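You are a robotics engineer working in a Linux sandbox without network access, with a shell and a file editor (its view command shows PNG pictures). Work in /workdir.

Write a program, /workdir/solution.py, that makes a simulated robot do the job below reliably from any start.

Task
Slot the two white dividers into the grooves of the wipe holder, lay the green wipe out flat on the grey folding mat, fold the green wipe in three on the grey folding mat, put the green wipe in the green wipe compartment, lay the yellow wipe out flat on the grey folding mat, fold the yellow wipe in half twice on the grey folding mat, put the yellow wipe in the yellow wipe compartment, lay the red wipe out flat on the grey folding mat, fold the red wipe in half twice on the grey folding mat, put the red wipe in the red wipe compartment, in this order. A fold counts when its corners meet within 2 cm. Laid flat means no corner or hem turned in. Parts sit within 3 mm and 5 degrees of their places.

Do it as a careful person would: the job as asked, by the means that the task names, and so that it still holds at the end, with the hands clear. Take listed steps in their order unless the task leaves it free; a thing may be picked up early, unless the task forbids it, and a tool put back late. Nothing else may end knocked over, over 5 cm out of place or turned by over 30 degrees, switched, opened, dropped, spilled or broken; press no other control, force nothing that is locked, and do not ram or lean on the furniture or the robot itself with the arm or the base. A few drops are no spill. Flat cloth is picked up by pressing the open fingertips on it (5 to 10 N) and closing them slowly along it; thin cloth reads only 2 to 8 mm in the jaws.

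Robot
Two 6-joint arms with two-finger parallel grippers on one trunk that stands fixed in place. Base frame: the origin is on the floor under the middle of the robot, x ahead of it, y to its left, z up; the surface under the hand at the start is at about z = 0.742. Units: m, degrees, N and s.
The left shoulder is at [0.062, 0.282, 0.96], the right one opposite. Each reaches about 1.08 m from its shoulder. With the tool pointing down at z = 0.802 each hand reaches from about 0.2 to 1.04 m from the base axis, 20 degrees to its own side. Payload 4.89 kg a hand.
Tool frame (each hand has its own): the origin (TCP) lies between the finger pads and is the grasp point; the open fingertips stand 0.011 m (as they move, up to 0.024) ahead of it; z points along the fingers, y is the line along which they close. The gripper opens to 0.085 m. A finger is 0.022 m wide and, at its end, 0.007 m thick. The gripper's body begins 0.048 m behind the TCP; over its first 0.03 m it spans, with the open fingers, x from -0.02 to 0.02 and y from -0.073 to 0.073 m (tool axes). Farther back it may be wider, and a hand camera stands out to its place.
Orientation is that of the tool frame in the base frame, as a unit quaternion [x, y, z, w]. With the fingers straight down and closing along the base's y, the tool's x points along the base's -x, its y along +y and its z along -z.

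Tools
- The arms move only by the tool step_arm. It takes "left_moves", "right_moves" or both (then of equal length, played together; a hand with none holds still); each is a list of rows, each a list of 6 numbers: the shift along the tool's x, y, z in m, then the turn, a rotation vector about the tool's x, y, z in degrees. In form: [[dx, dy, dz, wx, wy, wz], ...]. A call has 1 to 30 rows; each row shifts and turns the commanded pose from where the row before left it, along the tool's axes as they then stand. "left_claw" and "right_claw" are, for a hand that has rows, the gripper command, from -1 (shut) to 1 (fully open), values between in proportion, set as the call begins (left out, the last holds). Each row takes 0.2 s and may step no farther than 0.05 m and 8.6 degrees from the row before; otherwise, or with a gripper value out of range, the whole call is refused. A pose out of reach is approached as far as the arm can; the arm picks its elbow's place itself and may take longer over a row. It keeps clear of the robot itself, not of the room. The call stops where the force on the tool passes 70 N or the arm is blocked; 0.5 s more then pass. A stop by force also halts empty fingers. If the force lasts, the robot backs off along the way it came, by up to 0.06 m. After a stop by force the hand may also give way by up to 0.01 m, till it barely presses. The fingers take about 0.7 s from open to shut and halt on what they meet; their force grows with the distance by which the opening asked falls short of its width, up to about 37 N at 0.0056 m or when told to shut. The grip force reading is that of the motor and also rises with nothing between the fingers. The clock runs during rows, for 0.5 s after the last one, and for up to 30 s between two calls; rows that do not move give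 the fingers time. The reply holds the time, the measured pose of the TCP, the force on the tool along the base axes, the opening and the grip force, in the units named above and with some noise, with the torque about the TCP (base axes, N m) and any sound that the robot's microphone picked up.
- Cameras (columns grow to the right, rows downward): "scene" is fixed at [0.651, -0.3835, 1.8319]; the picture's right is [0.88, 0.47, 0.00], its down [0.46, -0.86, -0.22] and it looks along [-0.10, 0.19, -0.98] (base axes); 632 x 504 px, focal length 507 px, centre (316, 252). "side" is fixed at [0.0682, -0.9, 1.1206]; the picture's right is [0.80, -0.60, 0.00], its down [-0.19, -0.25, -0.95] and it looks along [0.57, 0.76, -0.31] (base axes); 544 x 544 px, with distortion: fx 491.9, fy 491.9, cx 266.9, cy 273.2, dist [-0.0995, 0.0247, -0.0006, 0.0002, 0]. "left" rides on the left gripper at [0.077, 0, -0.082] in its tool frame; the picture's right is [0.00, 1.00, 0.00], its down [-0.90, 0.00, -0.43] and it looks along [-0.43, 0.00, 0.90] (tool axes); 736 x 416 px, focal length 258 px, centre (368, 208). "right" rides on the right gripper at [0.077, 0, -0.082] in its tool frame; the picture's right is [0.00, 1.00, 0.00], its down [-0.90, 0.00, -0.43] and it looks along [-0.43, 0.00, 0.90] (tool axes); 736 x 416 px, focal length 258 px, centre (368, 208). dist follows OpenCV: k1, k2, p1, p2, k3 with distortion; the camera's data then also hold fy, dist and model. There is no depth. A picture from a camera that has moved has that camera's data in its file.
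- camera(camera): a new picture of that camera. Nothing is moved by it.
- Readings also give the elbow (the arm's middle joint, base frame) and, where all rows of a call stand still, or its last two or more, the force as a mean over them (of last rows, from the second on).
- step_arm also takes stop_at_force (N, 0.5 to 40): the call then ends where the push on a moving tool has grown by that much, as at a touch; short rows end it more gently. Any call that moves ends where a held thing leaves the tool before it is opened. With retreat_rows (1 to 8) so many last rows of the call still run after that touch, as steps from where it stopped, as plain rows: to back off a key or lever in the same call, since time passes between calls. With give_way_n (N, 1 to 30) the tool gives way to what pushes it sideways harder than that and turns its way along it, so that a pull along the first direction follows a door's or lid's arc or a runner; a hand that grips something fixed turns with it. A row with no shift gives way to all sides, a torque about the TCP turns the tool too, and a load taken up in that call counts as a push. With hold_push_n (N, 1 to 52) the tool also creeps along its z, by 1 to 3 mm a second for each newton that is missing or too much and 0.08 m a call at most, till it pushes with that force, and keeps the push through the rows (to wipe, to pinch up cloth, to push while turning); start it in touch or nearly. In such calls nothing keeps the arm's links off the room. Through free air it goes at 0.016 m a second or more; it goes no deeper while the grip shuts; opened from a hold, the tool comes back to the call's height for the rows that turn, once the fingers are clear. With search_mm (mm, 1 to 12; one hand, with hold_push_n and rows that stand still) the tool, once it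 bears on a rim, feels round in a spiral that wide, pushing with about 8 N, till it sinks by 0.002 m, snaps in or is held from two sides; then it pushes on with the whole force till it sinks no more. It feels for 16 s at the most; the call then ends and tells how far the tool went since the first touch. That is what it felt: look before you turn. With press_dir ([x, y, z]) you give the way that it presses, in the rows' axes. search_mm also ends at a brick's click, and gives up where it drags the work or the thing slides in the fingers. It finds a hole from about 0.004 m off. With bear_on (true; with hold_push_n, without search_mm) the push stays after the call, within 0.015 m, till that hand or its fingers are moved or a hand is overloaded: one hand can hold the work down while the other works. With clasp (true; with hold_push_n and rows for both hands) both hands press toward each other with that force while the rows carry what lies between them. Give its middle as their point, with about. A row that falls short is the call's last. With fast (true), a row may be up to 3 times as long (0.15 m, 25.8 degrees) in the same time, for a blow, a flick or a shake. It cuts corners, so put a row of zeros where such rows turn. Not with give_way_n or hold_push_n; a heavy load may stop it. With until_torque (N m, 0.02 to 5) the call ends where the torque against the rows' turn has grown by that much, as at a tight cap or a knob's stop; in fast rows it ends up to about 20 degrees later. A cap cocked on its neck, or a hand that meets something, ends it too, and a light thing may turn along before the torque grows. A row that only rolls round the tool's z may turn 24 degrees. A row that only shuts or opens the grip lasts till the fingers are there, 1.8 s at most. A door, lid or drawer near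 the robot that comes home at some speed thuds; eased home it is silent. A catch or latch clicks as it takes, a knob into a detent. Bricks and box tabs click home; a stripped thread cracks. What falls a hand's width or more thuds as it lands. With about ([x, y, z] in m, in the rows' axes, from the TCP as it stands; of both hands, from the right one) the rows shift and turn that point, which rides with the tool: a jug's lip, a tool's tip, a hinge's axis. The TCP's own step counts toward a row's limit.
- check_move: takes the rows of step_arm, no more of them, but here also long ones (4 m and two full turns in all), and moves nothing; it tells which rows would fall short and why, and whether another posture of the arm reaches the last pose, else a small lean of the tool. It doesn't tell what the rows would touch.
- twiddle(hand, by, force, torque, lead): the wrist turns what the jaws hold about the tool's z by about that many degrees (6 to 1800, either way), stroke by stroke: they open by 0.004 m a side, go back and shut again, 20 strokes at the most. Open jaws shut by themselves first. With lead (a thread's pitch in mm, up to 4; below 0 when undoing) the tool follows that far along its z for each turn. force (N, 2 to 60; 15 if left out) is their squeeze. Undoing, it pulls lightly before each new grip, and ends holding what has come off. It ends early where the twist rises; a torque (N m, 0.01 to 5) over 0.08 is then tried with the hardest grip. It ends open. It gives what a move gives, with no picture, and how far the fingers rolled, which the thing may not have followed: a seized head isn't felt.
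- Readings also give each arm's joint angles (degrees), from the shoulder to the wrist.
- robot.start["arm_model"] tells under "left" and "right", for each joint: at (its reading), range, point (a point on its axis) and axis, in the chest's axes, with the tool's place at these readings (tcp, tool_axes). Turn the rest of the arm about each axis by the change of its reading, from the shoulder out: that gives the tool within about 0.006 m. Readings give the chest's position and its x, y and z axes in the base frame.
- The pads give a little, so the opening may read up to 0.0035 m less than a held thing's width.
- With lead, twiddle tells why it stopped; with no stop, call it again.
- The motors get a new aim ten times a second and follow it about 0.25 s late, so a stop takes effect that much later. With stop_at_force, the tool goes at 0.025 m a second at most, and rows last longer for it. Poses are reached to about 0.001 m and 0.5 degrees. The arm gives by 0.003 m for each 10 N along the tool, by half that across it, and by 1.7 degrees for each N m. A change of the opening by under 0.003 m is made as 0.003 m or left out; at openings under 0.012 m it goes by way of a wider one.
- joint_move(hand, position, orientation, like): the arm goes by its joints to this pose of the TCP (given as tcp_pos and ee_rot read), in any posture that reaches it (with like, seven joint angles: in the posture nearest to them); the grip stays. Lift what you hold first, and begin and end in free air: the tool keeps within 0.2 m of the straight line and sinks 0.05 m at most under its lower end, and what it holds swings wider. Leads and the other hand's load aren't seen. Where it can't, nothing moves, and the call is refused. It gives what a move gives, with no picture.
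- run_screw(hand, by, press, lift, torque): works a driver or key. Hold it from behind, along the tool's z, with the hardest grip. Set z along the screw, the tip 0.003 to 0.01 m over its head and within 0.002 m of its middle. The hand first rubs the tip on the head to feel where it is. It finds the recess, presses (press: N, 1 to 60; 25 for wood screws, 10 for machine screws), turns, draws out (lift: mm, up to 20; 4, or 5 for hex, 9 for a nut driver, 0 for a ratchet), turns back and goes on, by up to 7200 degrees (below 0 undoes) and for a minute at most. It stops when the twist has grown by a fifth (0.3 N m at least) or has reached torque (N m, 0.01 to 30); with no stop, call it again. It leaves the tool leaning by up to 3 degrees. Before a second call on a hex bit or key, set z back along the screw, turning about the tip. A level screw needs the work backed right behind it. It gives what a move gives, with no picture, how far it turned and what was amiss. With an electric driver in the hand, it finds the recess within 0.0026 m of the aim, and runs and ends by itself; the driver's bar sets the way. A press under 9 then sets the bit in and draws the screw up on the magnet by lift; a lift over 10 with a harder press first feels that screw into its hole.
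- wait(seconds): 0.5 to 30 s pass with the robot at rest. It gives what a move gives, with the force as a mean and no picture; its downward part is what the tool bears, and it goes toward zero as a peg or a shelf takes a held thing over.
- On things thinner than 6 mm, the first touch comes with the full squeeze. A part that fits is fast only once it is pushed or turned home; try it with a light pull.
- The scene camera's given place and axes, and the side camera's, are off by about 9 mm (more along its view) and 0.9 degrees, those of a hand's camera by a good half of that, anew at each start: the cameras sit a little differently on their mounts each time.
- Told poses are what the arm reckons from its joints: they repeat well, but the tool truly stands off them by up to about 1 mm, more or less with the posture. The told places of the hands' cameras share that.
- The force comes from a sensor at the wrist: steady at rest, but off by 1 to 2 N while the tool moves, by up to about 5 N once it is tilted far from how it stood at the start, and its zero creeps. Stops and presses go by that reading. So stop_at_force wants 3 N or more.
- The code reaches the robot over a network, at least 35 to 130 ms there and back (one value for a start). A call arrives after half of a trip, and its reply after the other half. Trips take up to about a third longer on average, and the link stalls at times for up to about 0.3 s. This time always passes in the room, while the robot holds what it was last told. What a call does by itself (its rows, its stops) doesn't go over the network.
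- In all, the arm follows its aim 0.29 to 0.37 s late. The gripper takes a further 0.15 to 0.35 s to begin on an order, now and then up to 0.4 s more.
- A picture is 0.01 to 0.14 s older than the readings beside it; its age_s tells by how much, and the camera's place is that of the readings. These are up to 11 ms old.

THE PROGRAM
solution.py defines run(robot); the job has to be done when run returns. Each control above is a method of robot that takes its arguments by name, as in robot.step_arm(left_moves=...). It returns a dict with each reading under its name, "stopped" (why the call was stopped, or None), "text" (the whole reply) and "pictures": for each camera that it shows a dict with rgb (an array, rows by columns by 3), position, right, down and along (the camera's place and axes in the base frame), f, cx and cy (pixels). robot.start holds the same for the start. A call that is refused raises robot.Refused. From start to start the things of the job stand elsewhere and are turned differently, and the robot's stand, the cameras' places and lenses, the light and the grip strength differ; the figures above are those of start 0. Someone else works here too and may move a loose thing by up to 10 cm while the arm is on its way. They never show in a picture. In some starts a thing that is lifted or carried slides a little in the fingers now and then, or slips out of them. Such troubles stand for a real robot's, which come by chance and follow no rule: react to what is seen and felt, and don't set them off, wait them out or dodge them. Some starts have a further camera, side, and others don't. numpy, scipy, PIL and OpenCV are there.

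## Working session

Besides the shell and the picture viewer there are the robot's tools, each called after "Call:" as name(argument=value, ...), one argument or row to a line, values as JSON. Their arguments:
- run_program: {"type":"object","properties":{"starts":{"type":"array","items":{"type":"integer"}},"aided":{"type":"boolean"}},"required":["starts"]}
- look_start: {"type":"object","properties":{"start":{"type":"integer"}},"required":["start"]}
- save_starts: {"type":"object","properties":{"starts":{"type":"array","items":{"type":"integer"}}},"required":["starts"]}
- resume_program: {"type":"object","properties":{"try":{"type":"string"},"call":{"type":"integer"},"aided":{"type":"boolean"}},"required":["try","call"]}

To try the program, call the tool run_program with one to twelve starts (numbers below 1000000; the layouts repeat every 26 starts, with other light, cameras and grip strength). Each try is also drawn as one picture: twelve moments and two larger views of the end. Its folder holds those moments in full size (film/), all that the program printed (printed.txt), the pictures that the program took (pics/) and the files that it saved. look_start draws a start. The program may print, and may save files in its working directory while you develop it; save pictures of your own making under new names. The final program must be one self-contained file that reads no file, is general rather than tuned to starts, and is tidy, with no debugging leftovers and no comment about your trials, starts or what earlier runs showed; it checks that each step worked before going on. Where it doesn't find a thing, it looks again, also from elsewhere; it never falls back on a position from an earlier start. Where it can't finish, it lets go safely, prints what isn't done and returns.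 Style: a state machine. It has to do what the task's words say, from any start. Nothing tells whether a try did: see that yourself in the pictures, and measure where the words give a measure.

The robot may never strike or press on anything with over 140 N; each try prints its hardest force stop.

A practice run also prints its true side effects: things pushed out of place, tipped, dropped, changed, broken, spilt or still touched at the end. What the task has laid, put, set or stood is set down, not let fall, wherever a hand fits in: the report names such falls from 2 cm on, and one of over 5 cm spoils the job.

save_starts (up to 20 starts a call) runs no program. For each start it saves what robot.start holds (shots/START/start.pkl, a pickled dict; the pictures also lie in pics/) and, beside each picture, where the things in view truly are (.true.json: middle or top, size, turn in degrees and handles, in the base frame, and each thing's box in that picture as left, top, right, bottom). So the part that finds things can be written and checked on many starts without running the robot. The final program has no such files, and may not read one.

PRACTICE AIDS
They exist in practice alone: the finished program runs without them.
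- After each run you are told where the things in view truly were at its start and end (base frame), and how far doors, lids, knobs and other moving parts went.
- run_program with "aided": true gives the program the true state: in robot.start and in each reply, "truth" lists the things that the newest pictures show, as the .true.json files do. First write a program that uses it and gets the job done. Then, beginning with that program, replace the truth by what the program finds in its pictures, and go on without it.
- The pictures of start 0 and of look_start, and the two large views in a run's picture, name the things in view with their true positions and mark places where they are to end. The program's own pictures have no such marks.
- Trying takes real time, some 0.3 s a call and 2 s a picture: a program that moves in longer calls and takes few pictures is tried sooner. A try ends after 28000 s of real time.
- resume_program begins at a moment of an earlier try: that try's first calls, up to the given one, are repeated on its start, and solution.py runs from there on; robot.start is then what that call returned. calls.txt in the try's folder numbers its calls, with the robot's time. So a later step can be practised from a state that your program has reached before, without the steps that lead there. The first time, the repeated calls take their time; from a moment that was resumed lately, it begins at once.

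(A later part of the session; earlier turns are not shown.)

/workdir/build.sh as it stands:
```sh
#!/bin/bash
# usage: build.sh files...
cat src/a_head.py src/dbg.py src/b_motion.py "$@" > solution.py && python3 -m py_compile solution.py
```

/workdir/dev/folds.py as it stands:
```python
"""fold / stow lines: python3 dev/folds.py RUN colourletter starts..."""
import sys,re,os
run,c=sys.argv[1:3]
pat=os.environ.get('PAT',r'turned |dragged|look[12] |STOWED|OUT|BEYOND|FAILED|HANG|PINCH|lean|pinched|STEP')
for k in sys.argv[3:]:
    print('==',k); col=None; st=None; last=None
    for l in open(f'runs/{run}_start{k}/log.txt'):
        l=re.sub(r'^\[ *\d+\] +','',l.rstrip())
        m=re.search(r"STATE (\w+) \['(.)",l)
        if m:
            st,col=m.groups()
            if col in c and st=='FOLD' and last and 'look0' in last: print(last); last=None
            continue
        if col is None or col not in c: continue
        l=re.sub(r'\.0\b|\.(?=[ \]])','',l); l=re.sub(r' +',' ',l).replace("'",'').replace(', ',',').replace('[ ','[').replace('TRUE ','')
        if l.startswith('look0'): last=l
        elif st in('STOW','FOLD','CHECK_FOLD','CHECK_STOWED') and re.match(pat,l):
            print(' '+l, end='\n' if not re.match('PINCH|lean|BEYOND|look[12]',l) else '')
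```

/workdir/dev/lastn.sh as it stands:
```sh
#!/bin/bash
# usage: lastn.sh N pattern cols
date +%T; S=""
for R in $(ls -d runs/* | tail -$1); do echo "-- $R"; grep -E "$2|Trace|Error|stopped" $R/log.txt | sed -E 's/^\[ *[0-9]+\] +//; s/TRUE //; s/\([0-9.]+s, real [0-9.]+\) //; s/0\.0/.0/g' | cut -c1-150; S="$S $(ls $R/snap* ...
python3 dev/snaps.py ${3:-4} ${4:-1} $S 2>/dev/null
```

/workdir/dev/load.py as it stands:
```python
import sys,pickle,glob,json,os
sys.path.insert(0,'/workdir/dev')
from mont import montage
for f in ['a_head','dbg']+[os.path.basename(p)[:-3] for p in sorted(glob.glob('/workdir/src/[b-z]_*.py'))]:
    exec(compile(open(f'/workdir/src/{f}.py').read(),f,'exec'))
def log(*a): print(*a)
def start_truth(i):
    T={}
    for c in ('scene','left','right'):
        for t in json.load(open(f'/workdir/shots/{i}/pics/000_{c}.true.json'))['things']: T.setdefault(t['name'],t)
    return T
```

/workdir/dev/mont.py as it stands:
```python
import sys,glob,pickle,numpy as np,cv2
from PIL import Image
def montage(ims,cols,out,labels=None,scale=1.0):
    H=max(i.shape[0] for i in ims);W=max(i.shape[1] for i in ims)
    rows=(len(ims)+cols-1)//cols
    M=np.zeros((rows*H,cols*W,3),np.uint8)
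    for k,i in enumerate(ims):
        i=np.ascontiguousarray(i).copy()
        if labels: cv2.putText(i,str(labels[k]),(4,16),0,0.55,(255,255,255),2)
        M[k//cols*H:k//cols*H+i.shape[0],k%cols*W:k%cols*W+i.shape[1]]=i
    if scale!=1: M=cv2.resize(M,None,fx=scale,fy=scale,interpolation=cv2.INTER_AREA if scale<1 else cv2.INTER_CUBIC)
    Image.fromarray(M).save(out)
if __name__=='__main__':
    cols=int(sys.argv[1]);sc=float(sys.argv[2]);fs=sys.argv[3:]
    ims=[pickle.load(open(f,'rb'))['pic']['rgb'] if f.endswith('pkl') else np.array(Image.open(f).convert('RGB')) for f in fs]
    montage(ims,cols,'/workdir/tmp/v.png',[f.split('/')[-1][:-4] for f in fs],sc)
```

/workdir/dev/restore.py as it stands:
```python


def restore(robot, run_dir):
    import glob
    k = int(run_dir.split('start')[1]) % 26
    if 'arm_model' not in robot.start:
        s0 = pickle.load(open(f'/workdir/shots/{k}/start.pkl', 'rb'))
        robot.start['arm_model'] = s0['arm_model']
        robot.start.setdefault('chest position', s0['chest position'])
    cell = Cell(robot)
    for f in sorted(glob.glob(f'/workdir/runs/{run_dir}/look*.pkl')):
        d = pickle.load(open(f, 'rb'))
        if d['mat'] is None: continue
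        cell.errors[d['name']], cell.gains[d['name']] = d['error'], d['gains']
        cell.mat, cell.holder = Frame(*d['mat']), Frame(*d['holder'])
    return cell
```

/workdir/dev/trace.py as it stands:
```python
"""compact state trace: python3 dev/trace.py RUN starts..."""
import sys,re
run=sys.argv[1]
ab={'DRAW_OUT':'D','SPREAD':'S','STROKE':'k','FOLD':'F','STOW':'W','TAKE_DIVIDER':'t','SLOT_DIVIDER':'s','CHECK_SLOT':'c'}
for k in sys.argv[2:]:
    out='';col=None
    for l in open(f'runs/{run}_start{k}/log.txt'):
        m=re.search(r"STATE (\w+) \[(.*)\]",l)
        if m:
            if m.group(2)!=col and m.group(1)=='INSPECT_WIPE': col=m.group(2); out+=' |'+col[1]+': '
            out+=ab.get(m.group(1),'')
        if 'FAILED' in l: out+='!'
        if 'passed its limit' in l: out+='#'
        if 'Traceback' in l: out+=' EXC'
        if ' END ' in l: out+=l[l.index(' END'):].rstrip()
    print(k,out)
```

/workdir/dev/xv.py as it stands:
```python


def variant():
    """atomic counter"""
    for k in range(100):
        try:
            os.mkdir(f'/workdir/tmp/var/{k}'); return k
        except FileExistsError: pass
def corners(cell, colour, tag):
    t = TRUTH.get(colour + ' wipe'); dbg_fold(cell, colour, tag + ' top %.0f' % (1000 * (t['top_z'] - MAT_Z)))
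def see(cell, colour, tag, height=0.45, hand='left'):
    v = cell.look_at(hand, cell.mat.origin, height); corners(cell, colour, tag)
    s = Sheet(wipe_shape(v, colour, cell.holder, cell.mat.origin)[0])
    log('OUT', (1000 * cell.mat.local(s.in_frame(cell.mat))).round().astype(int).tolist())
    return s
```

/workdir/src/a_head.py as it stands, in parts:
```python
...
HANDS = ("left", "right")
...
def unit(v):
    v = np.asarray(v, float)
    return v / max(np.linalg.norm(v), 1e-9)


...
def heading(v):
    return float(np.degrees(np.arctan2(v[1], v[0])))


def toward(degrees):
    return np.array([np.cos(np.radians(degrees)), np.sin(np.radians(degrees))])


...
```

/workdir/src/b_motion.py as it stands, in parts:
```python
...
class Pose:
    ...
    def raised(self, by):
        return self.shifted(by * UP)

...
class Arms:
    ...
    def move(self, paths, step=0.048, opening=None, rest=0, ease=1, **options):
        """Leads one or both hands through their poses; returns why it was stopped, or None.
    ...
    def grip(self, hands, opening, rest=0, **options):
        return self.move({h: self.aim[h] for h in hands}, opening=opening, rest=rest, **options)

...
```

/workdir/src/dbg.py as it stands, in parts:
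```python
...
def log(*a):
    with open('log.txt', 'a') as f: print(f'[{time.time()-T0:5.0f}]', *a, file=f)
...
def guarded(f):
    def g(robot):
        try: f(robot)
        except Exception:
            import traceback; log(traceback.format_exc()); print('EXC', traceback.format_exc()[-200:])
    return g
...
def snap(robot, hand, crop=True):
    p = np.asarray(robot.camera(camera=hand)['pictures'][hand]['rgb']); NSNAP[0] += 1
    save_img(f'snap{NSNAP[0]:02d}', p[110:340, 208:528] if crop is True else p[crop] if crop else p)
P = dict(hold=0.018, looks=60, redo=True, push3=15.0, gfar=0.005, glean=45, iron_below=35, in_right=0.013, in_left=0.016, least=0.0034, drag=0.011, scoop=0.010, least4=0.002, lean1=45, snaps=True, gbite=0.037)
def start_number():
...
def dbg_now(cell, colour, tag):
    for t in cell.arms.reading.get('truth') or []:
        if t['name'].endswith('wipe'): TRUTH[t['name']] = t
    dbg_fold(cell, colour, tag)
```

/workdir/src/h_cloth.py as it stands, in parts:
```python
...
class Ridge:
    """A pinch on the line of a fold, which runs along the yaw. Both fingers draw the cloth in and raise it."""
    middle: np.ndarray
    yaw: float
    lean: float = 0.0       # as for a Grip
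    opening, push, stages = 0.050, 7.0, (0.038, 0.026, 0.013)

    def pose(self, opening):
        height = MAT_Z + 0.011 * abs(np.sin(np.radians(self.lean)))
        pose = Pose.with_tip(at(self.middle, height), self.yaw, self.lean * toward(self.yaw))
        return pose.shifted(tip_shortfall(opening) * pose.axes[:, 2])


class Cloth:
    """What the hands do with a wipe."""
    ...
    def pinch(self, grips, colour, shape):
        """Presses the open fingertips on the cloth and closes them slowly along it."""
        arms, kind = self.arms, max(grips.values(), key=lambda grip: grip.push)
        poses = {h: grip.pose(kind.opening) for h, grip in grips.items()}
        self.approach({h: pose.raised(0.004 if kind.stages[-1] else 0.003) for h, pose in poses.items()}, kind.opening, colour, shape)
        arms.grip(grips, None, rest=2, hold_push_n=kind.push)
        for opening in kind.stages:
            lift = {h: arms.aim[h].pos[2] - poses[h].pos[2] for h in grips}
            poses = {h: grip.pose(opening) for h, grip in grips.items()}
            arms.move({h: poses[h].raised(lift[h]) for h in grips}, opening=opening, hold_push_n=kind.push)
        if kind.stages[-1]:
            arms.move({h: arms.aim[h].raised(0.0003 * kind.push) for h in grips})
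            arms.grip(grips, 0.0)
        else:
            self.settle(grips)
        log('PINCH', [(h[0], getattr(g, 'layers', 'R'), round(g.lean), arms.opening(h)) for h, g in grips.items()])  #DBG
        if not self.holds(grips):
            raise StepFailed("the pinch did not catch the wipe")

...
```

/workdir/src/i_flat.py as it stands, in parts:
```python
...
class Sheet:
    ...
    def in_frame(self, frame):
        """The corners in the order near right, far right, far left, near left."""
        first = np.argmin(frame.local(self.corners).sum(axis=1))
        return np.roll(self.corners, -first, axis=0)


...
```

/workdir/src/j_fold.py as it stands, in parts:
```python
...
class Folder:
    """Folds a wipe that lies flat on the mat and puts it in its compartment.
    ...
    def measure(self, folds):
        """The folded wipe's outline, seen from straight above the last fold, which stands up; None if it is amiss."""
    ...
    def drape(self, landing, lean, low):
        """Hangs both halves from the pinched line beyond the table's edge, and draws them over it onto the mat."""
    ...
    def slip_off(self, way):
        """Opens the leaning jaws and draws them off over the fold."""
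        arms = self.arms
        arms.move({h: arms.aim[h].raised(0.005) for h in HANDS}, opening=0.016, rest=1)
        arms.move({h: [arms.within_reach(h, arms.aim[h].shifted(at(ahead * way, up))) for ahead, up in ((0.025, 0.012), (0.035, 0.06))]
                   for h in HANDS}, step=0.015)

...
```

Call:
run_program(
  starts=[14,9,16,10,23,8],
  aided=true,
)

```text
start 14: the program ran to its end; ended at 171 s after 105 calls; force stops 0; side effects: none; picture: runs/079_start14/film.png
truly, at the start (base frame, m): white divider middle [0.901, -0.465, 0.78], turned -90.0 degrees; white divider middle [0.945, -0.465, 0.78], turned -90.0 degrees; green wipe middle [0.985, -0.047, 0.755], its own corners [[1.002, -0.011, 0.741], [0.937, 0.05, 0.761], [0.932, -0.134, 0.741], [1.046, -0.155, 0.744]], 32% lying open; grey folding mat top [0.688, -0.105, 0.741], turned -90.0 degrees; green wipe compartment top [0.794, -0.473, 0.744], turned -90.0 degrees; yellow wipe middle [0.605, 0.198, 0.759], its own corners [[0.567, 0.158, 0.741], [0.629, 0.104, 0.762], [0.689, 0.259, 0.741], [0.578, 0.287, 0.743]], 27% lying open; yellow wipe compartment top [0.632, -0.387, 0.744], turned -90.0 degrees; red wipe middle [0.891, 0.246, 0.757], its own corners [[0.861, 0.263, 0.741], [0.792, 0.205, 0.75], [0.973, 0.23, 0.742], [0.987, 0.302, 0.741]], 34% lying open; red wipe compartment top [0.632, -0.559, 0.744], turned -90.0 degrees
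truly, at the end (base frame, m): white divider middle [0.901, -0.465, 0.78], turned -90.0 degrees; white divider middle [0.945, -0.465, 0.78], turned -90.0 degrees; green wipe middle [0.985, -0.047, 0.755], its own corners [[1.002, -0.011, 0.741], [0.937, 0.05, 0.761], [0.932, -0.134, 0.741], [1.046, -0.155, 0.744]], 32% lying open; grey folding mat top [0.688, -0.105, 0.741], turned -90.0 degrees; green wipe compartment top [0.794, -0.473, 0.744], turned -90.0 degrees; yellow wipe middle [0.628, -0.38, 0.75], its own corners [[0.549, -0.434, 0.756], [0.573, -0.428, 0.745], [0.566, -0.448, 0.756], [0.549, -0.44, 0.758]], 28% lying open; yellow wipe compartment top [0.632, -0.387, 0.744], turned -90.0 degrees; red wipe middle [0.891, 0.246, 0.757], its own corners [[0.861, 0.263, 0.741], [0.792, 0.205, 0.75], [0.973, 0.23, 0.742], [0.987, 0.302, 0.741]], 34% lying open; red wipe compartment top [0.632, -0.559, 0.744], turned -90.0 degrees
Done.

start 9: the program ran to its end; ended at 196 s after 107 calls; force stops 0; side effects: none; picture: runs/079_start9/film.png
truly, at the start (base frame, m): white divider middle [0.851, -0.315, 0.78], turned -90.0 degrees; white divider middle [0.895, -0.315, 0.78], turned -90.0 degrees; green wipe middle [0.945, 0.1, 0.756], its own corners [[0.969, 0.131, 0.741], [0.907, 0.194, 0.763], [0.848, 0.034, 0.741], [0.963, -0.002, 0.745]], 31% lying open; grey folding mat top [0.638, 0.045, 0.741], turned -90.0 degrees; green wipe compartment top [0.744, -0.323, 0.744], turned -90.0 degrees; yellow wipe middle [0.548, 0.394, 0.756], its own corners [[0.52, 0.358, 0.741], [0.583, 0.293, 0.75], [0.608, 0.481, 0.741], [0.471, 0.508, 0.744]], 36% lying open; yellow wipe compartment top [0.582, -0.237, 0.744], turned -90.0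 degrees; red wipe middle [0.806, 0.421, 0.756], its own corners [[0.778, 0.449, 0.741], [0.701, 0.412, 0.753], [0.884, 0.385, 0.742], [0.916, 0.487, 0.746]], 35% lying open; red wipe compartment top [0.582, -0.409, 0.744], turned -90.0 degrees
truly, at the end (base frame, m): white divider middle [0.851, -0.315, 0.78], turned -90.0 degrees; white divider middle [0.895, -0.315, 0.78], turned -90.0 degrees; green wipe middle [0.945, 0.1, 0.756], its own corners [[0.969, 0.131, 0.741], [0.907, 0.194, 0.763], [0.848, 0.034, 0.741], [0.963, -0.002, 0.745]], 31% lying open; grey folding mat top [0.638, 0.045, 0.741], turned -90.0 degrees; green wipe compartment top [0.744, -0.323, 0.744], turned -90.0 degrees; yellow wipe middle [0.548, 0.394, 0.756], its own corners [[0.52, 0.358, 0.741], [0.583, 0.293, 0.75], [0.608, 0.481, 0.741], [0.471, 0.508, 0.744]], 36% lying open; yellow wipe compartment top [0.582, -0.237, 0.744], turned -90.0 degrees; red wipe middle [0.634, 0.061, 0.743], its own corners [[0.772, -0.074, 0.754], [0.769, 0.194, 0.745], [0.493, 0.198, 0.745], [0.508, -0.074, 0.75]], 100% lying open; red wipe compartment top [0.582, -0.409, 0.744], turned -90.0 degrees
Not done: the red wipe

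start 16: the program ran to its end; ended at 208 s after 117 calls; force stops 1, the hardest at 70 N; side effects: none; picture: runs/079_start16/film.png
truly, at the start (base frame, m): white divider middle [0.751, -0.415, 0.78], turned -90.0 degrees; white divider middle [0.795, -0.415, 0.78], turned -90.0 degrees; green wipe middle [0.833, 0.011, 0.755], its own corners [[0.855, 0.045, 0.741], [0.796, 0.107, 0.76], [0.802, -0.076, 0.741], [0.864, -0.091, 0.742]], 28% lying open; grey folding mat top [0.538, -0.055, 0.741], turned -90.0 degrees; green wipe compartment top [0.644, -0.423, 0.744], turned -90.0 degrees; yellow wipe middle [0.468, 0.311, 0.755], its own corners [[0.447, 0.272, 0.741], [0.517, 0.211, 0.76], [0.494, 0.398, 0.741], [0.442, 0.415, 0.741]], 32% lying open; yellow wipe compartment top [0.482, -0.337, 0.744], turned -90.0 degrees; red wipe middle [0.738, 0.342, 0.755], its own corners [[0.705, 0.367, 0.741], [0.626, 0.329, 0.763], [0.787, 0.333, 0.751], [0.844, 0.374, 0.742]], 30% lying open; red wipe compartment top [0.482, -0.509, 0.744], turned -90.0 degrees
truly, at the end (base frame, m): white divider middle [0.751, -0.415, 0.78], turned -90.0 degrees; white divider middle [0.795, -0.415, 0.78], turned -90.0 degrees; green wipe middle [0.573, 0.015, 0.751], its own corners [[0.419, -0.011, 0.742], [0.559, -0.09, 0.742], [0.615, 0.097, 0.743], [0.489, 0.037, 0.742]], 42% lying open; grey folding mat top [0.538, -0.055, 0.741], turned -90.0 degrees; green wipe compartment top [0.644, -0.423, 0.744], turned -90.0 degrees; yellow wipe middle [0.468, 0.311, 0.755], its own corners [[0.447, 0.272, 0.741], [0.517, 0.211, 0.76], [0.494, 0.398, 0.741], [0.442, 0.415, 0.741]], 32% lying open; yellow wipe compartment top [0.482, -0.337, 0.744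], turned -90.0 degrees; red wipe middle [0.738, 0.342, 0.755], its own corners [[0.705, 0.367, 0.741], [0.626, 0.329, 0.763], [0.787, 0.333, 0.751], [0.844, 0.374, 0.742]], 30% lying open; red wipe compartment top [0.482, -0.509, 0.744], turned -90.0 degrees
Not done: the green wipe

start 10: the program ran to its end; ended at 203 s after 119 calls; force stops 1, the hardest at 70 N; side effects: none; picture: runs/079_start10/film.png
truly, at the start (base frame, m): white divider middle [0.701, -0.315, 0.78], turned -90.0 degrees; white divider middle [0.745, -0.315, 0.78], turned -90.0 degrees; green wipe middle [0.745, 0.155, 0.755], its own corners [[0.745, 0.205, 0.741], [0.684, 0.24, 0.758], [0.688, 0.06, 0.741], [0.82, 0.063, 0.743]], 31% lying open; grey folding mat top [0.488, 0.045, 0.741], turned -90.0 degrees; green wipe compartment top [0.594, -0.323, 0.744], turned -90.0 degrees; yellow wipe middle [0.446, 0.356, 0.756], its own corners [[0.436, 0.321, 0.741], [0.494, 0.266, 0.748], [0.474, 0.457, 0.741], [0.403, 0.438, 0.741]], 33% lying open; yellow wipe compartment top [0.432, -0.237, 0.744], turned -90.0 degrees; red wipe middle [0.67, 0.39, 0.755], its own corners [[0.632, 0.413, 0.741], [0.57, 0.343, 0.756], [0.76, 0.35, 0.741], [0.769, 0.466, 0.742]], 33% lying open; red wipe compartment top [0.432, -0.409, 0.744], turned -90.0 degrees
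truly, at the end (base frame, m): white divider middle [0.701, -0.315, 0.78], turned -90.0 degrees; white divider middle [0.745, -0.315, 0.78], turned -90.0 degrees; green wipe middle [0.746, 0.156, 0.755], its own corners [[0.744, 0.206, 0.741], [0.686, 0.242, 0.758], [0.688, 0.06, 0.741], [0.82, 0.063, 0.743]], 31% lying open; grey folding mat top [0.488, 0.045, 0.741], turned -90.0 degrees; green wipe compartment top [0.594, -0.323, 0.744], turned -90.0 degrees; yellow wipe middle [0.434, -0.229, 0.75], its own corners [[0.362, -0.293, 0.745], [0.384, -0.293, 0.746], [0.366, -0.293, 0.76], [0.365, -0.277, 0.747]], 26% lying open; yellow wipe compartment top [0.432, -0.237, 0.744], turned -90.0 degrees; red wipe middle [0.67, 0.391, 0.755], its own corners [[0.632, 0.413, 0.741], [0.568, 0.348, 0.754], [0.76, 0.35, 0.741], [0.769, 0.466, 0.742]], 33% lying open; red wipe compartment top [0.432, -0.409, 0.744], turned -90.0 degrees
Done.

start 23: the program ran to its end; ended at 202 s after 120 calls; force stops 0; side effects: none; picture: runs/079_start23/film.png
truly, at the start (base frame, m): white divider middle [0.751, -0.465, 0.78], turned -90.0 degrees; white divider middle [0.795, -0.465, 0.78], turned -90.0 degrees; green wipe middle [0.848, 0.019, 0.757], its own corners [[0.874, 0.054, 0.741], [0.816, 0.109, 0.757], [0.859, -0.016, 0.741], [0.899, -0.078, 0.743]], 25% lying open; grey folding mat top [0.538, -0.105, 0.741], turned -90.0 degrees; green wipe compartment top [0.644, -0.473, 0.744], turned -90.0 degrees; yellow wipe middle [0.479, 0.278, 0.757], its own corners [[0.471, 0.247, 0.741], [0.559, 0.216, 0.751], [0.514, 0.382, 0.741], [0.384, 0.355, 0.741]], 33% lying open; yellow wipe compartment top [0.482, -0.387, 0.744], turned -90.0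 degrees; red wipe middle [0.72, 0.24, 0.755], its own corners [[0.682, 0.263, 0.741], [0.62, 0.193, 0.756], [0.81, 0.2, 0.741], [0.819, 0.316, 0.742]], 33% lying open; red wipe compartment top [0.482, -0.559, 0.744], turned -90.0 degrees
truly, at the end (base frame, m): white divider middle [0.751, -0.465, 0.78], turned -90.0 degrees; white divider middle [0.795, -0.465, 0.78], turned -90.0 degrees; green wipe middle [0.848, 0.019, 0.757], its own corners [[0.874, 0.054, 0.741], [0.816, 0.109, 0.757], [0.859, -0.016, 0.741], [0.899, -0.078, 0.743]], 25% lying open; grey folding mat top [0.538, -0.105, 0.741], turned -90.0 degrees; green wipe compartment top [0.644, -0.473, 0.744], turned -90.0 degrees; yellow wipe middle [0.493, -0.398, 0.749], its own corners [[0.419, -0.456, 0.756], [0.446, -0.47, 0.75], [0.45, -0.47, 0.758], [0.449, -0.47, 0.764]], 27% lying open; yellow wipe compartment top [0.482, -0.387, 0.744], turned -90.0 degrees; red wipe middle [0.72, 0.24, 0.755], its own corners [[0.682, 0.263, 0.741], [0.62, 0.193, 0.756], [0.81, 0.2, 0.741], [0.819, 0.316, 0.742]], 33% lying open; red wipe compartment top [0.482, -0.559, 0.744], turned -90.0 degrees
Done.

start 8: the program ran to its end; ended at 218 s after 126 calls; force stops 0; side effects: none; picture: runs/079_start8/film.png
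truly, at the start (base frame, m): white divider middle [0.701, -0.315, 0.78], turned -90.0 degrees; white divider middle [0.745, -0.315, 0.78], turned -90.0 degrees; green wipe middle [0.755, 0.122, 0.756], its own corners [[0.782, 0.16, 0.741], [0.712, 0.221, 0.763], [0.699, 0.025, 0.741], [0.831, 0.019, 0.745]], 33% lying open; grey folding mat top [0.488, 0.045, 0.741], turned -90.0 degrees; green wipe compartment top [0.594, -0.323, 0.744], turned -90.0 degrees; yellow wipe middle [0.431, 0.362, 0.756], its own corners [[0.416, 0.325, 0.741], [0.477, 0.258, 0.759], [0.478, 0.458, 0.741], [0.368, 0.451, 0.741]], 34% lying open; yellow wipe compartment top [0.432, -0.237, 0.744], turned -90.0 degrees; red wipe middle [0.689, 0.459, 0.755], its own corners [[0.654, 0.463, 0.741], [0.623, 0.381, 0.756], [0.783, 0.444, 0.741], [0.747, 0.572, 0.742]], 36% lying open; red wipe compartment top [0.432, -0.409, 0.744], turned -90.0 degrees
truly, at the end (base frame, m): white divider middle [0.701, -0.315, 0.78], turned -90.0 degrees; white divider middle [0.745, -0.315, 0.78], turned -90.0 degrees; green wipe middle [0.755, 0.122, 0.756], its own corners [[0.782, 0.16, 0.741], [0.712, 0.221, 0.763], [0.699, 0.025, 0.741], [0.831, 0.019, 0.745]], 33% lying open; grey folding mat top [0.488, 0.045, 0.741], turned -90.0 degrees; green wipe compartment top [0.594, -0.323, 0.744], turned -90.0 degrees; yellow wipe middle [0.431, 0.362, 0.756], its own corners [[0.416, 0.325, 0.741], [0.477, 0.258, 0.759], [0.478, 0.458, 0.741], [0.368, 0.451, 0.741]], 34% lying open; yellow wipe compartment top [0.432, -0.237, 0.744], turned -90.0 degrees; red wipe middle [0.502, 0.03, 0.751], its own corners [[0.404, 0.112, 0.745], [0.46, -0.066, 0.747], [0.442, -0.017, 0.743], [0.407, 0.092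, 0.745]], 33% lying open; red wipe compartment top [0.432, -0.409, 0.744], turned -90.0 degrees
Not done: the red wipe
```

```bash
cd /workdir; S="14 9 16 10 23 8"; python3 dev/trace.py 079 $S; python3 dev/folds.py 079 gyr $S
```

```text
14  |y: DSFFW END [] 171
9  |r: DSSkSkS END ['the red wipe'] 196
16  |g: DSSS#SkD END ['the green wipe'] 208
10  |y: DSS#FFW END [] 202
23  |y: DSSFFW END [] 202
8  |r: DSSSFF END ['the red wipe'] 218
== 14
look0 y 0.98 138,-128,13 -132,-136,2 -146,138,1 127,145,12
 PINCH [(l,R,0,0.0027),(r,R,0,0.0024)] HANG high 16,-23,-107 -18,-6,-105 -7,267,-106 13,254,-124
 look1 y 0.51 -135,-134,1 -126,-120,6 -127,155,6 -144,144,1 max2d 20 3d 21 OUT [[-135,-135],[-2,-128],[-5,152],[-143,157]]
 PINCH [(r,R,25,0.0035),(l,R,-25,0.0059)] pinched y 0.42 -136,-117,1 -123,-98,6 -139,120,10 -151,116,2 max2d 23 3d 24
 HANG high 3,-1,-130 19,11,-105 -33,-12,-94 -9,-14,-112
 look2 y 0.26 -142,-9,8 -118,11,1 -127,-17,11 -131,-22,2 max2d 35 3d 35 OUT [[-141,-24],[12,-13],[1,128],[-132,123]]
 PINCH 0.0027 pinched y 0.26 -142,-9,8 -118,11,1 -121,-17,10 -131,-22,2 max2d 35 3d 35
 HANG high 0.0024 -3,-37,-149 9,-29,-125 -15,-55,-124 -2,-45,-148
 STOWED y 0.28 -140,-329,15 -116,-323,4 -123,-343,15 -140,-335,17 max2d 27 3d 30
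 BEYOND 0 [-4 6]== 9
== 16
== 10
look0 y 0.98 141,-123,4 -133,-127,1 -142,148,1 121,143,14
 PINCH [(l,R,0,0.0084),(r,R,0,0.0029)] HANG high 10,-17,-123 11,-6,-123 -4,269,-111 17,254,-112
 look1 y 0.51 -42,-131,5 -46,-120,3 -32,157,7 -43,145,1 max2d 16 3d 17 OUT [[-50,-131],[90,-127],[91,155],[-48,162]]
 PINCH [(r,R,25,0.0035),(l,R,-25,0.0067)] pinched y 0.42 -47,-110,5 -45,-93,3 -31,132,9 -43,124,1 max2d 17 3d 17
 HANG high 14,-10,-129 10,-7,-109 -16,2,-118 10,6,-112
 look2 y 0.26 -38,-114,1 -20,-116,3 -35,-98,14 -27,-109,5 max2d 23 3d 26 OUT [[-42,-116],[104,-118],[103,24],[-32,32]]
 PINCH 0.0029 pinched y 0.25 -38,-114,1 -21,-116,3 -36,-98,13 -27,-109,5 max2d 23 3d 25
 HANG high 0.0020 4,-56,-144 7,-49,-126 -16,-49,-130 6,-39,-140
 STOWED y 0.26 -124,-339,4 -102,-339,5 -120,-339,19 -121,-323,6 max2d 25 3d 25
 BEYOND 1 [1 11]== 23
look0 y 0.98 150,148,2 135,-110,2 -137,-116,2 -127,160,2
 PINCH [(l,R,0,0.0025),(r,R,0,0.0029)] HANG high 10,263,-125 -0,-4,-122 -14,-13,-126 -19,257,-125
 look1 y 0.52 -60,151,8 -55,-117,10 -59,-125,15 -62,150,9 max2d 9 3d 10 OUT [[-65,-131],[74,-127],[73,150],[-68,152]]
 PINCH [(r,R,25,0.0025),(l,R,-25,0.0036)] pinched y 0.43 -56,131,8 -56,-95,11 -57,-102,15 -57,127,9 max2d 7 3d 8
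 HANG high 1,18,-144 7,-6,-111 12,-7,-116 -23,-14,-102
 look2 y 0.28 -74,3,8 -43,-18,3 -44,-21,1 -47,-17,13 max2d 38 3d 39 OUT [[-78,-20],[75,-20],[82,122],[-61,127]]
 PINCH 0.0072 pinched y 0.27 -68,3,11 -41,-18,3 -43,-21,1 -35,-19,15 max2d 40 3d 40
 HANG high 0.0032 -14,-65,-125 17,-79,-99 47,-75,-95 -45,-71,-86
 STOWED y 0.27 -117,-350,15 -90,-364,9 -86,-364,17 -87,-364,23 max2d 34 3d 34
 BEYOND 7 [10 -10]== 8
look0 r 0.98 140,150,11 -128,150,6 -132,-126,1 145,-125,9
 PINCH [(l,R,0,0.0029),(r,R,0,0.0023)] HANG high 14,261,-116 2,258,-113 1,-18,-113 16,-11,-117
 look1 r 0.49 -46,146,1 -40,144,8 -27,-133,4 -30,-132,1 max2d 6 3d 9 OUT [[-35,-130],[85,-134],[96,152],[-51,147]]
 PINCH [(r,R,25,0.002),(l,R,-25,0.0056)] pinched r 0.44 -33,143,1 -39,118,6 -22,-114,5 -27,-126,1 max2d 26 3d 26
 HANG high 68,147,-153 -1,-13,-108 -3,40,-130 66,118,-153
 look2 r 0.33 -84,67,4 -28,-111,6 -46,-62,2 -81,47,4 max2d 20 3d 20 OUT [[-16,-118],[109,-105],[86,69],[-89,84]]
```

```bash
cd /workdir; cat dev/snaps.py; python3 dev/snaps.py 4 0.8 runs/079_start14/snap* runs/079_start10/snap* runs/079_start23/snap* runs/079_start8/snap*; cp tmp/v.png tmp/v1.png;  N=2 python3 dev/pick.py 079 'look[12] [yr]' 0.16 4 1.0 14 10 23 8
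```

```text
import sys,glob,cv2,numpy as np
sys.path.insert(0,'/workdir/dev')
from mont import montage
cols=int(sys.argv[1]);sc=float(sys.argv[2]);fs=sys.argv[3:]
montage([np.clip(cv2.imread(f)[...,::-1]*1.25,0,255).astype(np.uint8) for f in fs],cols,'/workdir/tmp/v.png',[f.split('/')[-1][4:-4] for f in fs],sc)
```

View /workdir/tmp/v1.png

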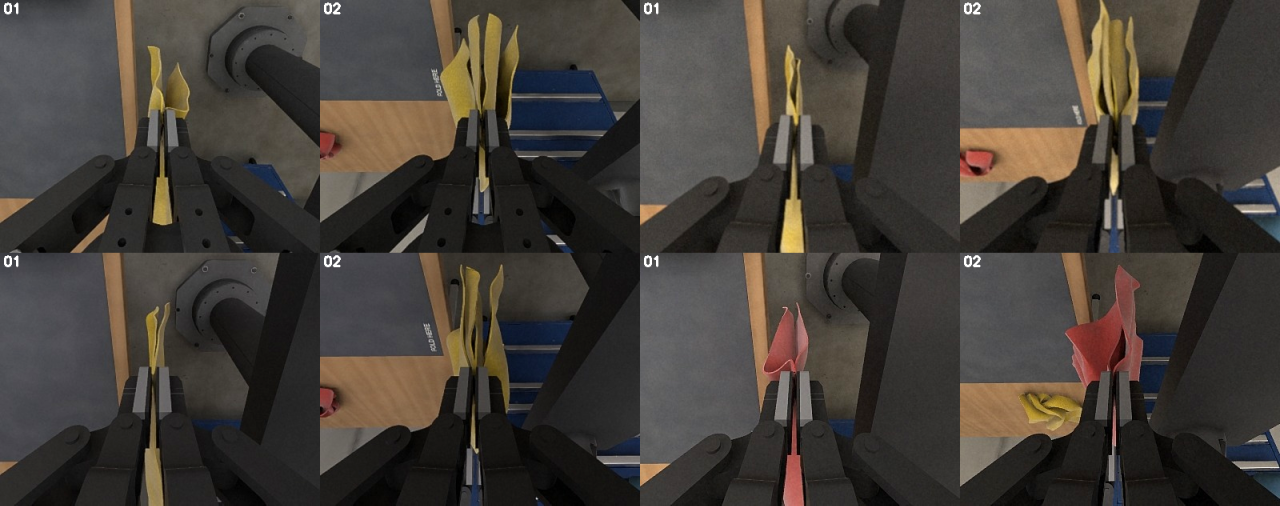

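View /workdir/tmp/v.png

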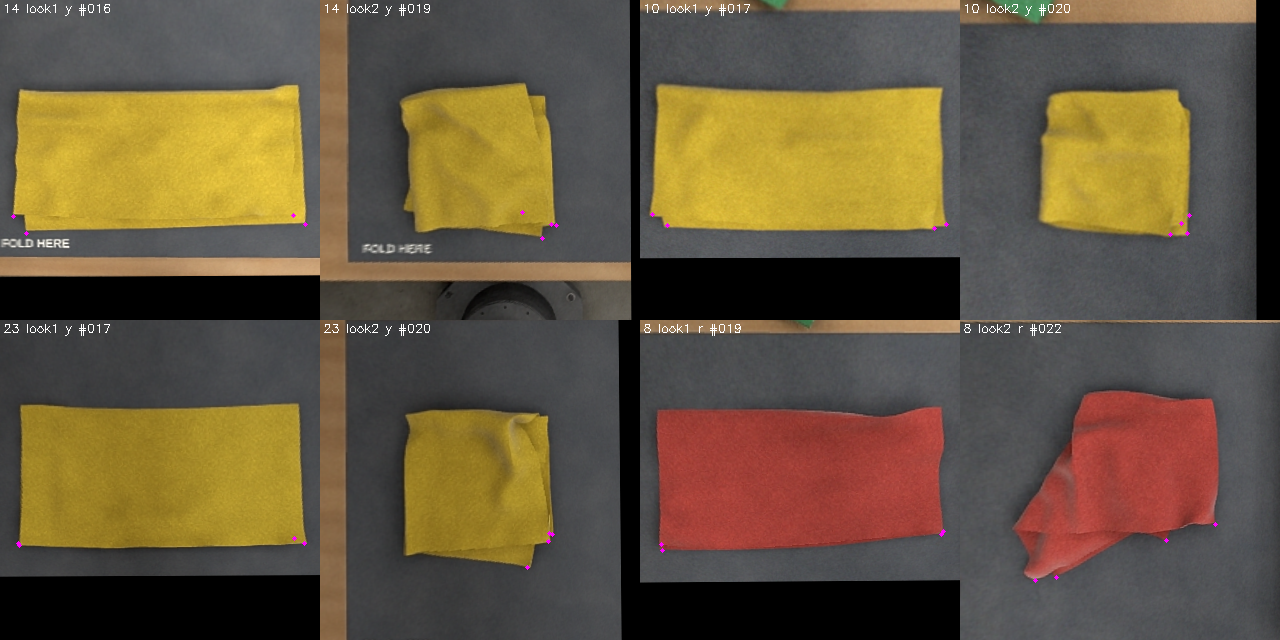

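```bash
cd /workdir; for r in 066 067 068 069 070 071; do for d in runs/${r}_start*; do echo -n "${d#runs/}: "; grep -E "TRUE (look[12]|STOWED) [yr]" $d/log.txt | sed -E 's/.*TRUE (....)[a-zA-Z]*([12]?) (.) .*max2d ([0-9]+) 3d ([0-9]+)/\3\2:\4/; s/.*TRUE.*/?/' | tr '\n' ' '; echo; done; done 2>/dev/null | grep ": ." | head -40
```

```text
066_start23: y1:6 y2:28 y:25 
066_start24: r1:6 r2:7 
071_start113: y1:13 y2:20 y:28 r1:17 r2:17 r:28 
071_start116: y1:22 y2:24 y1:16 y2:30 y:42 r1:6 r1:16 r1:16 r2:19 r:33 
071_start118: y1:17 y1:21 y2:23 y:45 r1:11 r2:15 r:26 
071_start121: y1:5 y1:12 y2:20 y:26 r1:10 r2:21 r:27 
```

```bash
cd /workdir; for k in 113 116 118 121; do grep -E "TRUE (look2|pinched|STOWED) [yr]|HANG high|PINCH \[\('r', 4" runs/071_start$k/log.txt | sed -E 's/^\[ *[0-9]+\] +//; s/TRUE //' | grep -A4 look2 | grep -v "^--"; done | cut -c1-110 | head -44
```

```text
look2 y 0.27 -125,170,1 -117,179,11 -105,174,10 -115,163,16 max2d 20 3d 22
PINCH [('r', 4, 0, 0.0068)]
pinched y 0.23 -125,170,1 -117,179,12 -106,174,11 -115,159,16 max2d 20 3d 22
HANG high 0.0057 18,-71,-114 -8,-66,-115 -16,-56,-102 -27,-67,-83
STOWED y 0.27 -131,-344,4 -128,-344,14 -119,-335,13 -103,-345,19 max2d 28 3d 32
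look2 r 0.26 -121,149,11 -122,141,14 -136,151,3 -136,140,1 max2d 17 3d 20
PINCH [('r', 4, 0, 0.0068)]
pinched r 0.21 -120,140,12 -122,136,14 -135,148,3 -137,140,2 max2d 18 3d 21
HANG high 0.0039 -18,-68,-87 -16,-63,-92 -4,-71,-107 30,-60,-118
STOWED r 0.26 -87,-524,14 -92,-517,18 -104,-525,7 -114,-518,10 max2d 28 3d 28
look2 y 0.28 153,155,8 135,157,14 137,155,4 132,167,10 max2d 24 3d 24
look2 y 0.26 141,154,15 129,139,1 128,154,1 147,131,9 max2d 30 3d 31
PINCH [('r', 4, 0, 0.0076)]
pinched y 0.23 140,153,19 129,139,1 128,154,1 145,130,14 max2d 29 3d 32
HANG high 0.0040 -20,56,-115 0,64,-113 -2,50,-138 -8,64,-76
STOWED y 0.27 -128,-231,22 -124,-214,7 -139,-234,21 -98,-223,7 max2d 42 3d 45
look2 r 0.26 138,146,11 140,138,13 124,133,14 121,141,14 max2d 19 3d 19
PINCH [('r', 4, 0, 0.0076)]
pinched r 0.21 135,145,14 137,138,16 125,126,25 114,139,15 max2d 23 3d 24
HANG high 0.0068 3,58,-111 1,44,-122 -38,61,-70 -29,48,-87
STOWED r 0.26 -112,-402,18 -123,-414,15 -91,-405,24 -102,-419,18 max2d 33 3d 34
look2 y 0.27 -151,135,6 -144,137,1 -147,148,14 -132,148,9 max2d 23 3d 23
PINCH [('r', 4, 0, 0.0036)]
pinched y 0.22 -150,135,8 -144,137,1 -146,147,16 -129,148,10 max2d 25 3d 25
HANG high 0.0036 -23,-48,-102 27,-46,-147 -22,-66,-129 -11,-7,-116
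STOWED y 0.26 -120,-318,11 -139,-324,23 -130,-337,21 -130,-280,14 max2d 45 3d 46
look2 r 0.26 -130,148,8 -137,140,17 -145,150,1 -134,153,6 max2d 15 3d 20
PINCH [('r', 4, 0, 0.0071)]
pinched r 0.21 -132,148,12 -135,138,20 -145,150,2 -135,153,9 max2d 16 3d 24
HANG high 0.0052 -34,-60,-98 -43,-60,-82 -14,-78,-116 -17,-64,-115
STOWED r 0.25 -117,-505,14 -108,-506,22 -129,-521,6 -129,-507,15 max2d 26 3d 30
look2 y 0.26 136,152,6 134,148,8 135,145,19 131,133,1 max2d 20 3d 22
PINCH [('r', 4, 0, 0.0072)]
pinched y 0.22 136,152,10 133,142,10 132,141,24 131,133,1 max2d 20 3d 24
HANG high 0.0040 -16,73,-107 -21,61,-99 -47,51,-87 7,70,-113
STOWED y 0.25 -119,-213,17 -110,-220,14 -98,-215,21 -124,-218,4 max2d 26 3d 31
look2 r 0.26 144,147,4 143,128,6 135,147,8 139,148,8 max2d 21 3d 21
PINCH [('r', 4, 0, 0.0056)]
pinched r 0.21 144,147,5 141,128,8 134,147,8 138,149,9 max2d 21 3d 21
HANG high 0.0048 -6,59,-121 -18,69,-82 -15,63,-101 -12,64,-114
STOWED r 0.27 -131,-388,6 -104,-390,10 -119,-395,11 -127,-394,14 max2d 27 3d 27
```

```bash
cd /workdir; python3 - <<'E'
s=open('src/h_cloth.py').read()
s=s.replace('''    opening, push, stages = 0.050, 7.0, (0.038, 0.026, 0.013)''','''    opening = property(lambda self: P['ropen'])
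    push = property(lambda self: P['rpush'])
    stages = property(lambda self: tuple(np.linspace(P['ropen'], P['rlast'], P['rstages'] + 1)[1:]))''')
s=s.replace('''        arms.grip(grips, None, rest=2, hold_push_n=kind.push)
        for opening in kind.stages:
''','''        arms.grip(grips, None, rest=2, hold_push_n=kind.push)
        for opening in kind.stages:
            if kind.stages[-1]: dbg_stage(self, grips)  #DBG
''')
s=s.replace('''        if kind.stages[-1]:
            arms.move(''','''        if kind.stages[-1]:
            dbg_stage(self, grips)  #DBG
            arms.move(''')
open('src/h_cloth.py','w').write(s)
s=open('src/dbg.py').read()
s=s.replace("snaps=True,","snaps=True, ropen=0.046, rpush=7.0, rlast=0.013, rstages=3, film='',")
s+='''def dbg_stage(cloth, grips):
    R = cloth.arms.reading
    log('STAGE', ' '.join('%s o%.0f F%.0f T%.2f' % (h[0], 1000 * R[h + '_opening'], R[h + '_force'][2], np.array(R[h + '_torque'])[:2] @ toward(g.yaw)) for h, g in grips.items()))
    for h in grips:
        if h[0] in P['film']: snap(cloth.cell.robot, h, (slice(190, 300), slice(288, 448)))
'''
open('src/dbg.py','w').write(s)
E
cat > dev/e34.py <<'E'
def run(robot):
    cell = restore(robot, '025_start22'); arms = cell.arms; cloth = Cloth(cell); colour = P['colour'] = 'red'; mat = cell.mat
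    v = variant(); P['film'] = 'r'; P['snaps'] = False; F = Folder(cell, cloth, colour)
    dl, dr = [(0.004, 0.004), (0.008, 0.008), (-0.004, 0.004)][v]
    s = see(cell, colour, 'flat'); nr, fr, fl, nl = s.in_frame(mat)
    right, left = (nr + fr) / 2, (nl + fl) / 2; leftward = unit(left - right); x = toward(mat.turn)
    grips = {"left": Ridge(left - 0.015 * leftward + dl * x, heading(-leftward)), "right": Ridge(right + 0.015 * leftward + dr * x, heading(leftward))}
    cloth.pinch(grips, colour, s.shape); dbg_now(cell, colour, 'pinched')
    snap(robot, 'right', (slice(190, 300), slice(288, 448)))
    arms.move({h: arms.aim[h].raised(0.03) for h in HANDS}, step=0.02); snap(robot, 'right', (slice(190, 300), slice(288, 448)))
    F.drape(F.landings[0], 45, 0.008); F.slip_off(x)
    F.measure(1)
run = guarded(run)
E
rm -rf tmp/var; mkdir -p tmp/var; ./build.sh src/[c-j]_*.py dev/restore.py dev/xv.py dev/e34.py
```

```text
(no output)
```

Call:
resume_program(
  try="025_start22",
  call=61,
  aided=true,
)

```text
start 22: the program ran to its end; ended at 141 s after 25 calls; force stops 0; side effects: none; picture: runs/080_start22/film.png
truly, at the start (base frame, m): white divider middle [0.701, -0.365, 0.78], turned -90.0 degrees; white divider middle [0.745, -0.365, 0.78], turned -90.0 degrees; green wipe middle [0.773, 0.044, 0.754], its own corners [[0.785, 0.085, 0.741], [0.719, 0.136, 0.751], [0.746, -0.054, 0.741], [0.843, -0.058, 0.743]], 34% lying open; grey folding mat top [0.488, -0.005, 0.741], turned -90.0 degrees; green wipe compartment top [0.594, -0.373, 0.744], turned -90.0 degrees; yellow wipe middle [0.43, 0.308, 0.756], its own corners [[0.41, 0.272, 0.741], [0.478, 0.209, 0.756], [0.455, 0.411, 0.741], [0.35, 0.363, 0.742]], 28%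 lying open; yellow wipe compartment top [0.432, -0.287, 0.744], turned -90.0 degrees; red wipe middle [0.723, 0.383, 0.755], its own corners [[0.694, 0.367, 0.741], [0.645, 0.306, 0.748], [0.828, 0.4, 0.741], [0.799, 0.49, 0.742]], 35% lying open; red wipe compartment top [0.432, -0.459, 0.744], turned -90.0 degrees
truly, at the end (base frame, m): white divider middle [0.701, -0.365, 0.78], turned -90.0 degrees; white divider middle [0.745, -0.365, 0.78], turned -90.0 degrees; green wipe middle [0.773, 0.044, 0.754], its own corners [[0.785, 0.085, 0.741], [0.719, 0.136, 0.751], [0.746, -0.054, 0.741], [0.843, -0.058, 0.743]], 34% lying open; grey folding mat top [0.488, -0.005, 0.741], turned -90.0 degrees; green wipe compartment top [0.594, -0.373, 0.744], turned -90.0 degrees; yellow wipe middle [0.43, 0.308, 0.756], its own corners [[0.41, 0.272, 0.741], [0.478, 0.209, 0.756], [0.455, 0.411, 0.741], [0.35, 0.363, 0.742]], 28% lying open; yellow wipe compartment top [0.432, -0.287, 0.744], turned -90.0 degrees; red wipe middle [0.507, 0.007, 0.744], its own corners [[0.445, -0.132, 0.748], [0.444, -0.131, 0.746], [0.445, 0.146, 0.747], [0.445, 0.145, 0.748]], 50% lying open; red wipe compartment top [0.432, -0.459, 0.744], turned -90.0 degrees
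```

Call:
resume_program(
  try="025_start22",
  call=61,
  aided=true,
)

```text
start 22: the program ran to its end; ended at 141 s after 25 calls; force stops 0; side effects: none; picture: runs/081_start22/film.png
truly, at the start (base frame, m): white divider middle [0.701, -0.365, 0.78], turned -90.0 degrees; white divider middle [0.745, -0.365, 0.78], turned -90.0 degrees; green wipe middle [0.773, 0.044, 0.754], its own corners [[0.785, 0.085, 0.741], [0.719, 0.136, 0.751], [0.746, -0.054, 0.741], [0.843, -0.058, 0.743]], 34% lying open; grey folding mat top [0.488, -0.005, 0.741], turned -90.0 degrees; green wipe compartment top [0.594, -0.373, 0.744], turned -90.0 degrees; yellow wipe middle [0.43, 0.308, 0.756], its own corners [[0.41, 0.272, 0.741], [0.478, 0.209, 0.756], [0.455, 0.411, 0.741], [0.35, 0.363, 0.742]], 28% lying open; yellow wipe compartment top [0.432, -0.287, 0.744], turned -90.0 degrees; red wipe middle [0.723, 0.383, 0.755], its own corners [[0.694, 0.367, 0.741], [0.645, 0.306, 0.748], [0.828, 0.4, 0.741], [0.799, 0.49, 0.742]], 35% lying open; red wipe compartment top [0.432, -0.459, 0.744], turned -90.0 degrees
truly, at the end (base frame, m): white divider middle [0.701, -0.365, 0.78], turned -90.0 degrees; white divider middle [0.745, -0.365, 0.78], turned -90.0 degrees; green wipe middle [0.773, 0.044, 0.754], its own corners [[0.785, 0.085, 0.741], [0.719, 0.136, 0.751], [0.746, -0.054, 0.741], [0.843, -0.058, 0.743]], 34% lying open; grey folding mat top [0.488, -0.005, 0.741], turned -90.0 degrees; green wipe compartment top [0.594, -0.373, 0.744], turned -90.0 degrees; yellow wipe middle [0.43, 0.308, 0.756], its own corners [[0.41, 0.272, 0.741], [0.478, 0.209, 0.756], [0.455, 0.411, 0.741], [0.35, 0.363, 0.742]], 28%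 lying open; yellow wipe compartment top [0.432, -0.287, 0.744], turned -90.0 degrees; red wipe middle [0.512, 0.004, 0.744], its own corners [[0.446, -0.132, 0.743], [0.462, -0.137, 0.748], [0.446, 0.136, 0.746], [0.446, 0.143, 0.75]], 51% lying open; red wipe compartment top [0.432, -0.459, 0.744], turned -90.0 degrees
```

Call:
resume_program(
  try="025_start22",
  call=61,
  aided=true,
)

```text
start 22: the program ran to its end; ended at 141 s after 25 calls; force stops 0; side effects: none; picture: runs/082_start22/film.png
truly, at the start (base frame, m): white divider middle [0.701, -0.365, 0.78], turned -90.0 degrees; white divider middle [0.745, -0.365, 0.78], turned -90.0 degrees; green wipe middle [0.773, 0.044, 0.754], its own corners [[0.785, 0.085, 0.741], [0.719, 0.136, 0.751], [0.746, -0.054, 0.741], [0.843, -0.058, 0.743]], 34% lying open; grey folding mat top [0.488, -0.005, 0.741], turned -90.0 degrees; green wipe compartment top [0.594, -0.373, 0.744], turned -90.0 degrees; yellow wipe middle [0.43, 0.308, 0.756], its own corners [[0.41, 0.272, 0.741], [0.478, 0.209, 0.756], [0.455, 0.411, 0.741], [0.35, 0.363, 0.742]], 28% lying open; yellow wipe compartment top [0.432, -0.287, 0.744], turned -90.0 degrees; red wipe middle [0.723, 0.383, 0.755], its own corners [[0.694, 0.367, 0.741], [0.645, 0.306, 0.748], [0.828, 0.4, 0.741], [0.799, 0.49, 0.742]], 35% lying open; red wipe compartment top [0.432, -0.459, 0.744], turned -90.0 degrees
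truly, at the end (base frame, m): white divider middle [0.701, -0.365, 0.78], turned -90.0 degrees; white divider middle [0.745, -0.365, 0.78], turned -90.0 degrees; green wipe middle [0.773, 0.044, 0.754], its own corners [[0.785, 0.085, 0.741], [0.719, 0.136, 0.751], [0.746, -0.054, 0.741], [0.843, -0.058, 0.743]], 34% lying open; grey folding mat top [0.488, -0.005, 0.741], turned -90.0 degrees; green wipe compartment top [0.594, -0.373, 0.744], turned -90.0 degrees; yellow wipe middle [0.43, 0.308, 0.756], its own corners [[0.41, 0.272, 0.741], [0.478, 0.209, 0.756], [0.455, 0.411, 0.741], [0.35, 0.363, 0.742]], 28% lying open; yellow wipe compartment top [0.432, -0.287, 0.744], turned -90.0 degrees; red wipe middle [0.507, 0.006, 0.744], its own corners [[0.443, -0.125, 0.744], [0.445, -0.136, 0.751], [0.429, 0.138, 0.746], [0.459, 0.15, 0.748]], 54% lying open; red wipe compartment top [0.432, -0.459, 0.744], turned -90.0 degrees
```

```bash
cd /workdir; dev/lastn.sh 3 'TRUE|PINCH|HANG|OUT|STAGE' 6 1.3
```

```text
23:19:11
-- runs/080_start22
flat top 13 r 0.98 -145,-118,1 131,-121,4 129,151,7 -139,158,5 
OUT [[-150, -116], [131, -125], [135, 154], [-143, 158]]
STAGE l o46 F8 T.00 r o47 F8 T-.07
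STAGE l o36 F8 T-0.14 r o36 F9 T.03
STAGE l o24 F5 T.00 r o24 F11 T-.00
STAGE l o12 F5 T-.04 r o13 F7 T.02
PINCH [('l', 'R', 0, .0023), ('r', 'R', 0, .0027)]
pinched r 0.89 -130,-119,1 115,-121,5 119,154,8 -124,158,5 
HANG high 0,-17,-125 3,-13,-127 13,261,-123 10,258,-124
look1 r 0.5 -43,-127,7 -44,-126,5 -43,151,6 -43,150,7 max2d 1 3d 2
OUT [[-49, -127], [89, -125], [90, 151], [-50, 154]]
-- runs/081_start22
flat top 13 r 0.98 -145,-118,1 131,-121,4 129,151,7 -139,158,5 
OUT [[-150, -116], [131, -125], [135, 154], [-143, 158]]
STAGE l o46 F8 T-.04 r o47 F8 T.05
STAGE l o36 F9 T-0.14 r o36 F9 T-.08
STAGE l o24 F6 T-0.10 r o25 F9 T-0.12
STAGE l o12 F13 T-0.21 r o12 F6 T-0.19
PINCH [('l', 'R', 0, .0027), ('r', 'R', 0, .0027)]
pinched r 0.88 -125,-120,1 105,-125,5 126,148,9 -120,158,5 
HANG high 5,-15,-124 22,-14,-105 10,250,-124 6,256,-125
look1 r 0.51 -42,-127,2 -26,-132,7 -42,141,5 -42,148,9 max2d 17 3d 17
OUT [[-49, -134], [93, -127], [93, 150], [-48, 152]]
-- runs/082_start22
flat top 13 r 0.98 -145,-118,1 131,-121,4 129,151,7 -139,158,5 
OUT [[-150, -116], [131, -125], [135, 154], [-143, 158]]
STAGE l o46 F8 T-.07 r o47 F7 T-0.11
STAGE l o37 F9 T-.06 r o36 F8 T-.06
STAGE l o23 F8 T-.09 r o23 F8 T.01
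STAGE l o14 F9 T-.08 r o14 F10 T.03
PINCH [('l', 'R', 0, .0027), ('r', 'R', 0, .0048)]
pinched r 0.9 -133,-117,1 113,-124,5 127,150,12 -118,160,5 
HANG high 2,-9,-124 5,-17,-124 16,255,-137 3,266,-108
look1 r 0.54 -45,-120,3 -43,-131,10 -59,143,5 -29,155,7 max2d 32 3d 32
OUT [[-48, -134], [85, -125], [90, 155], [-64, 155]]
```

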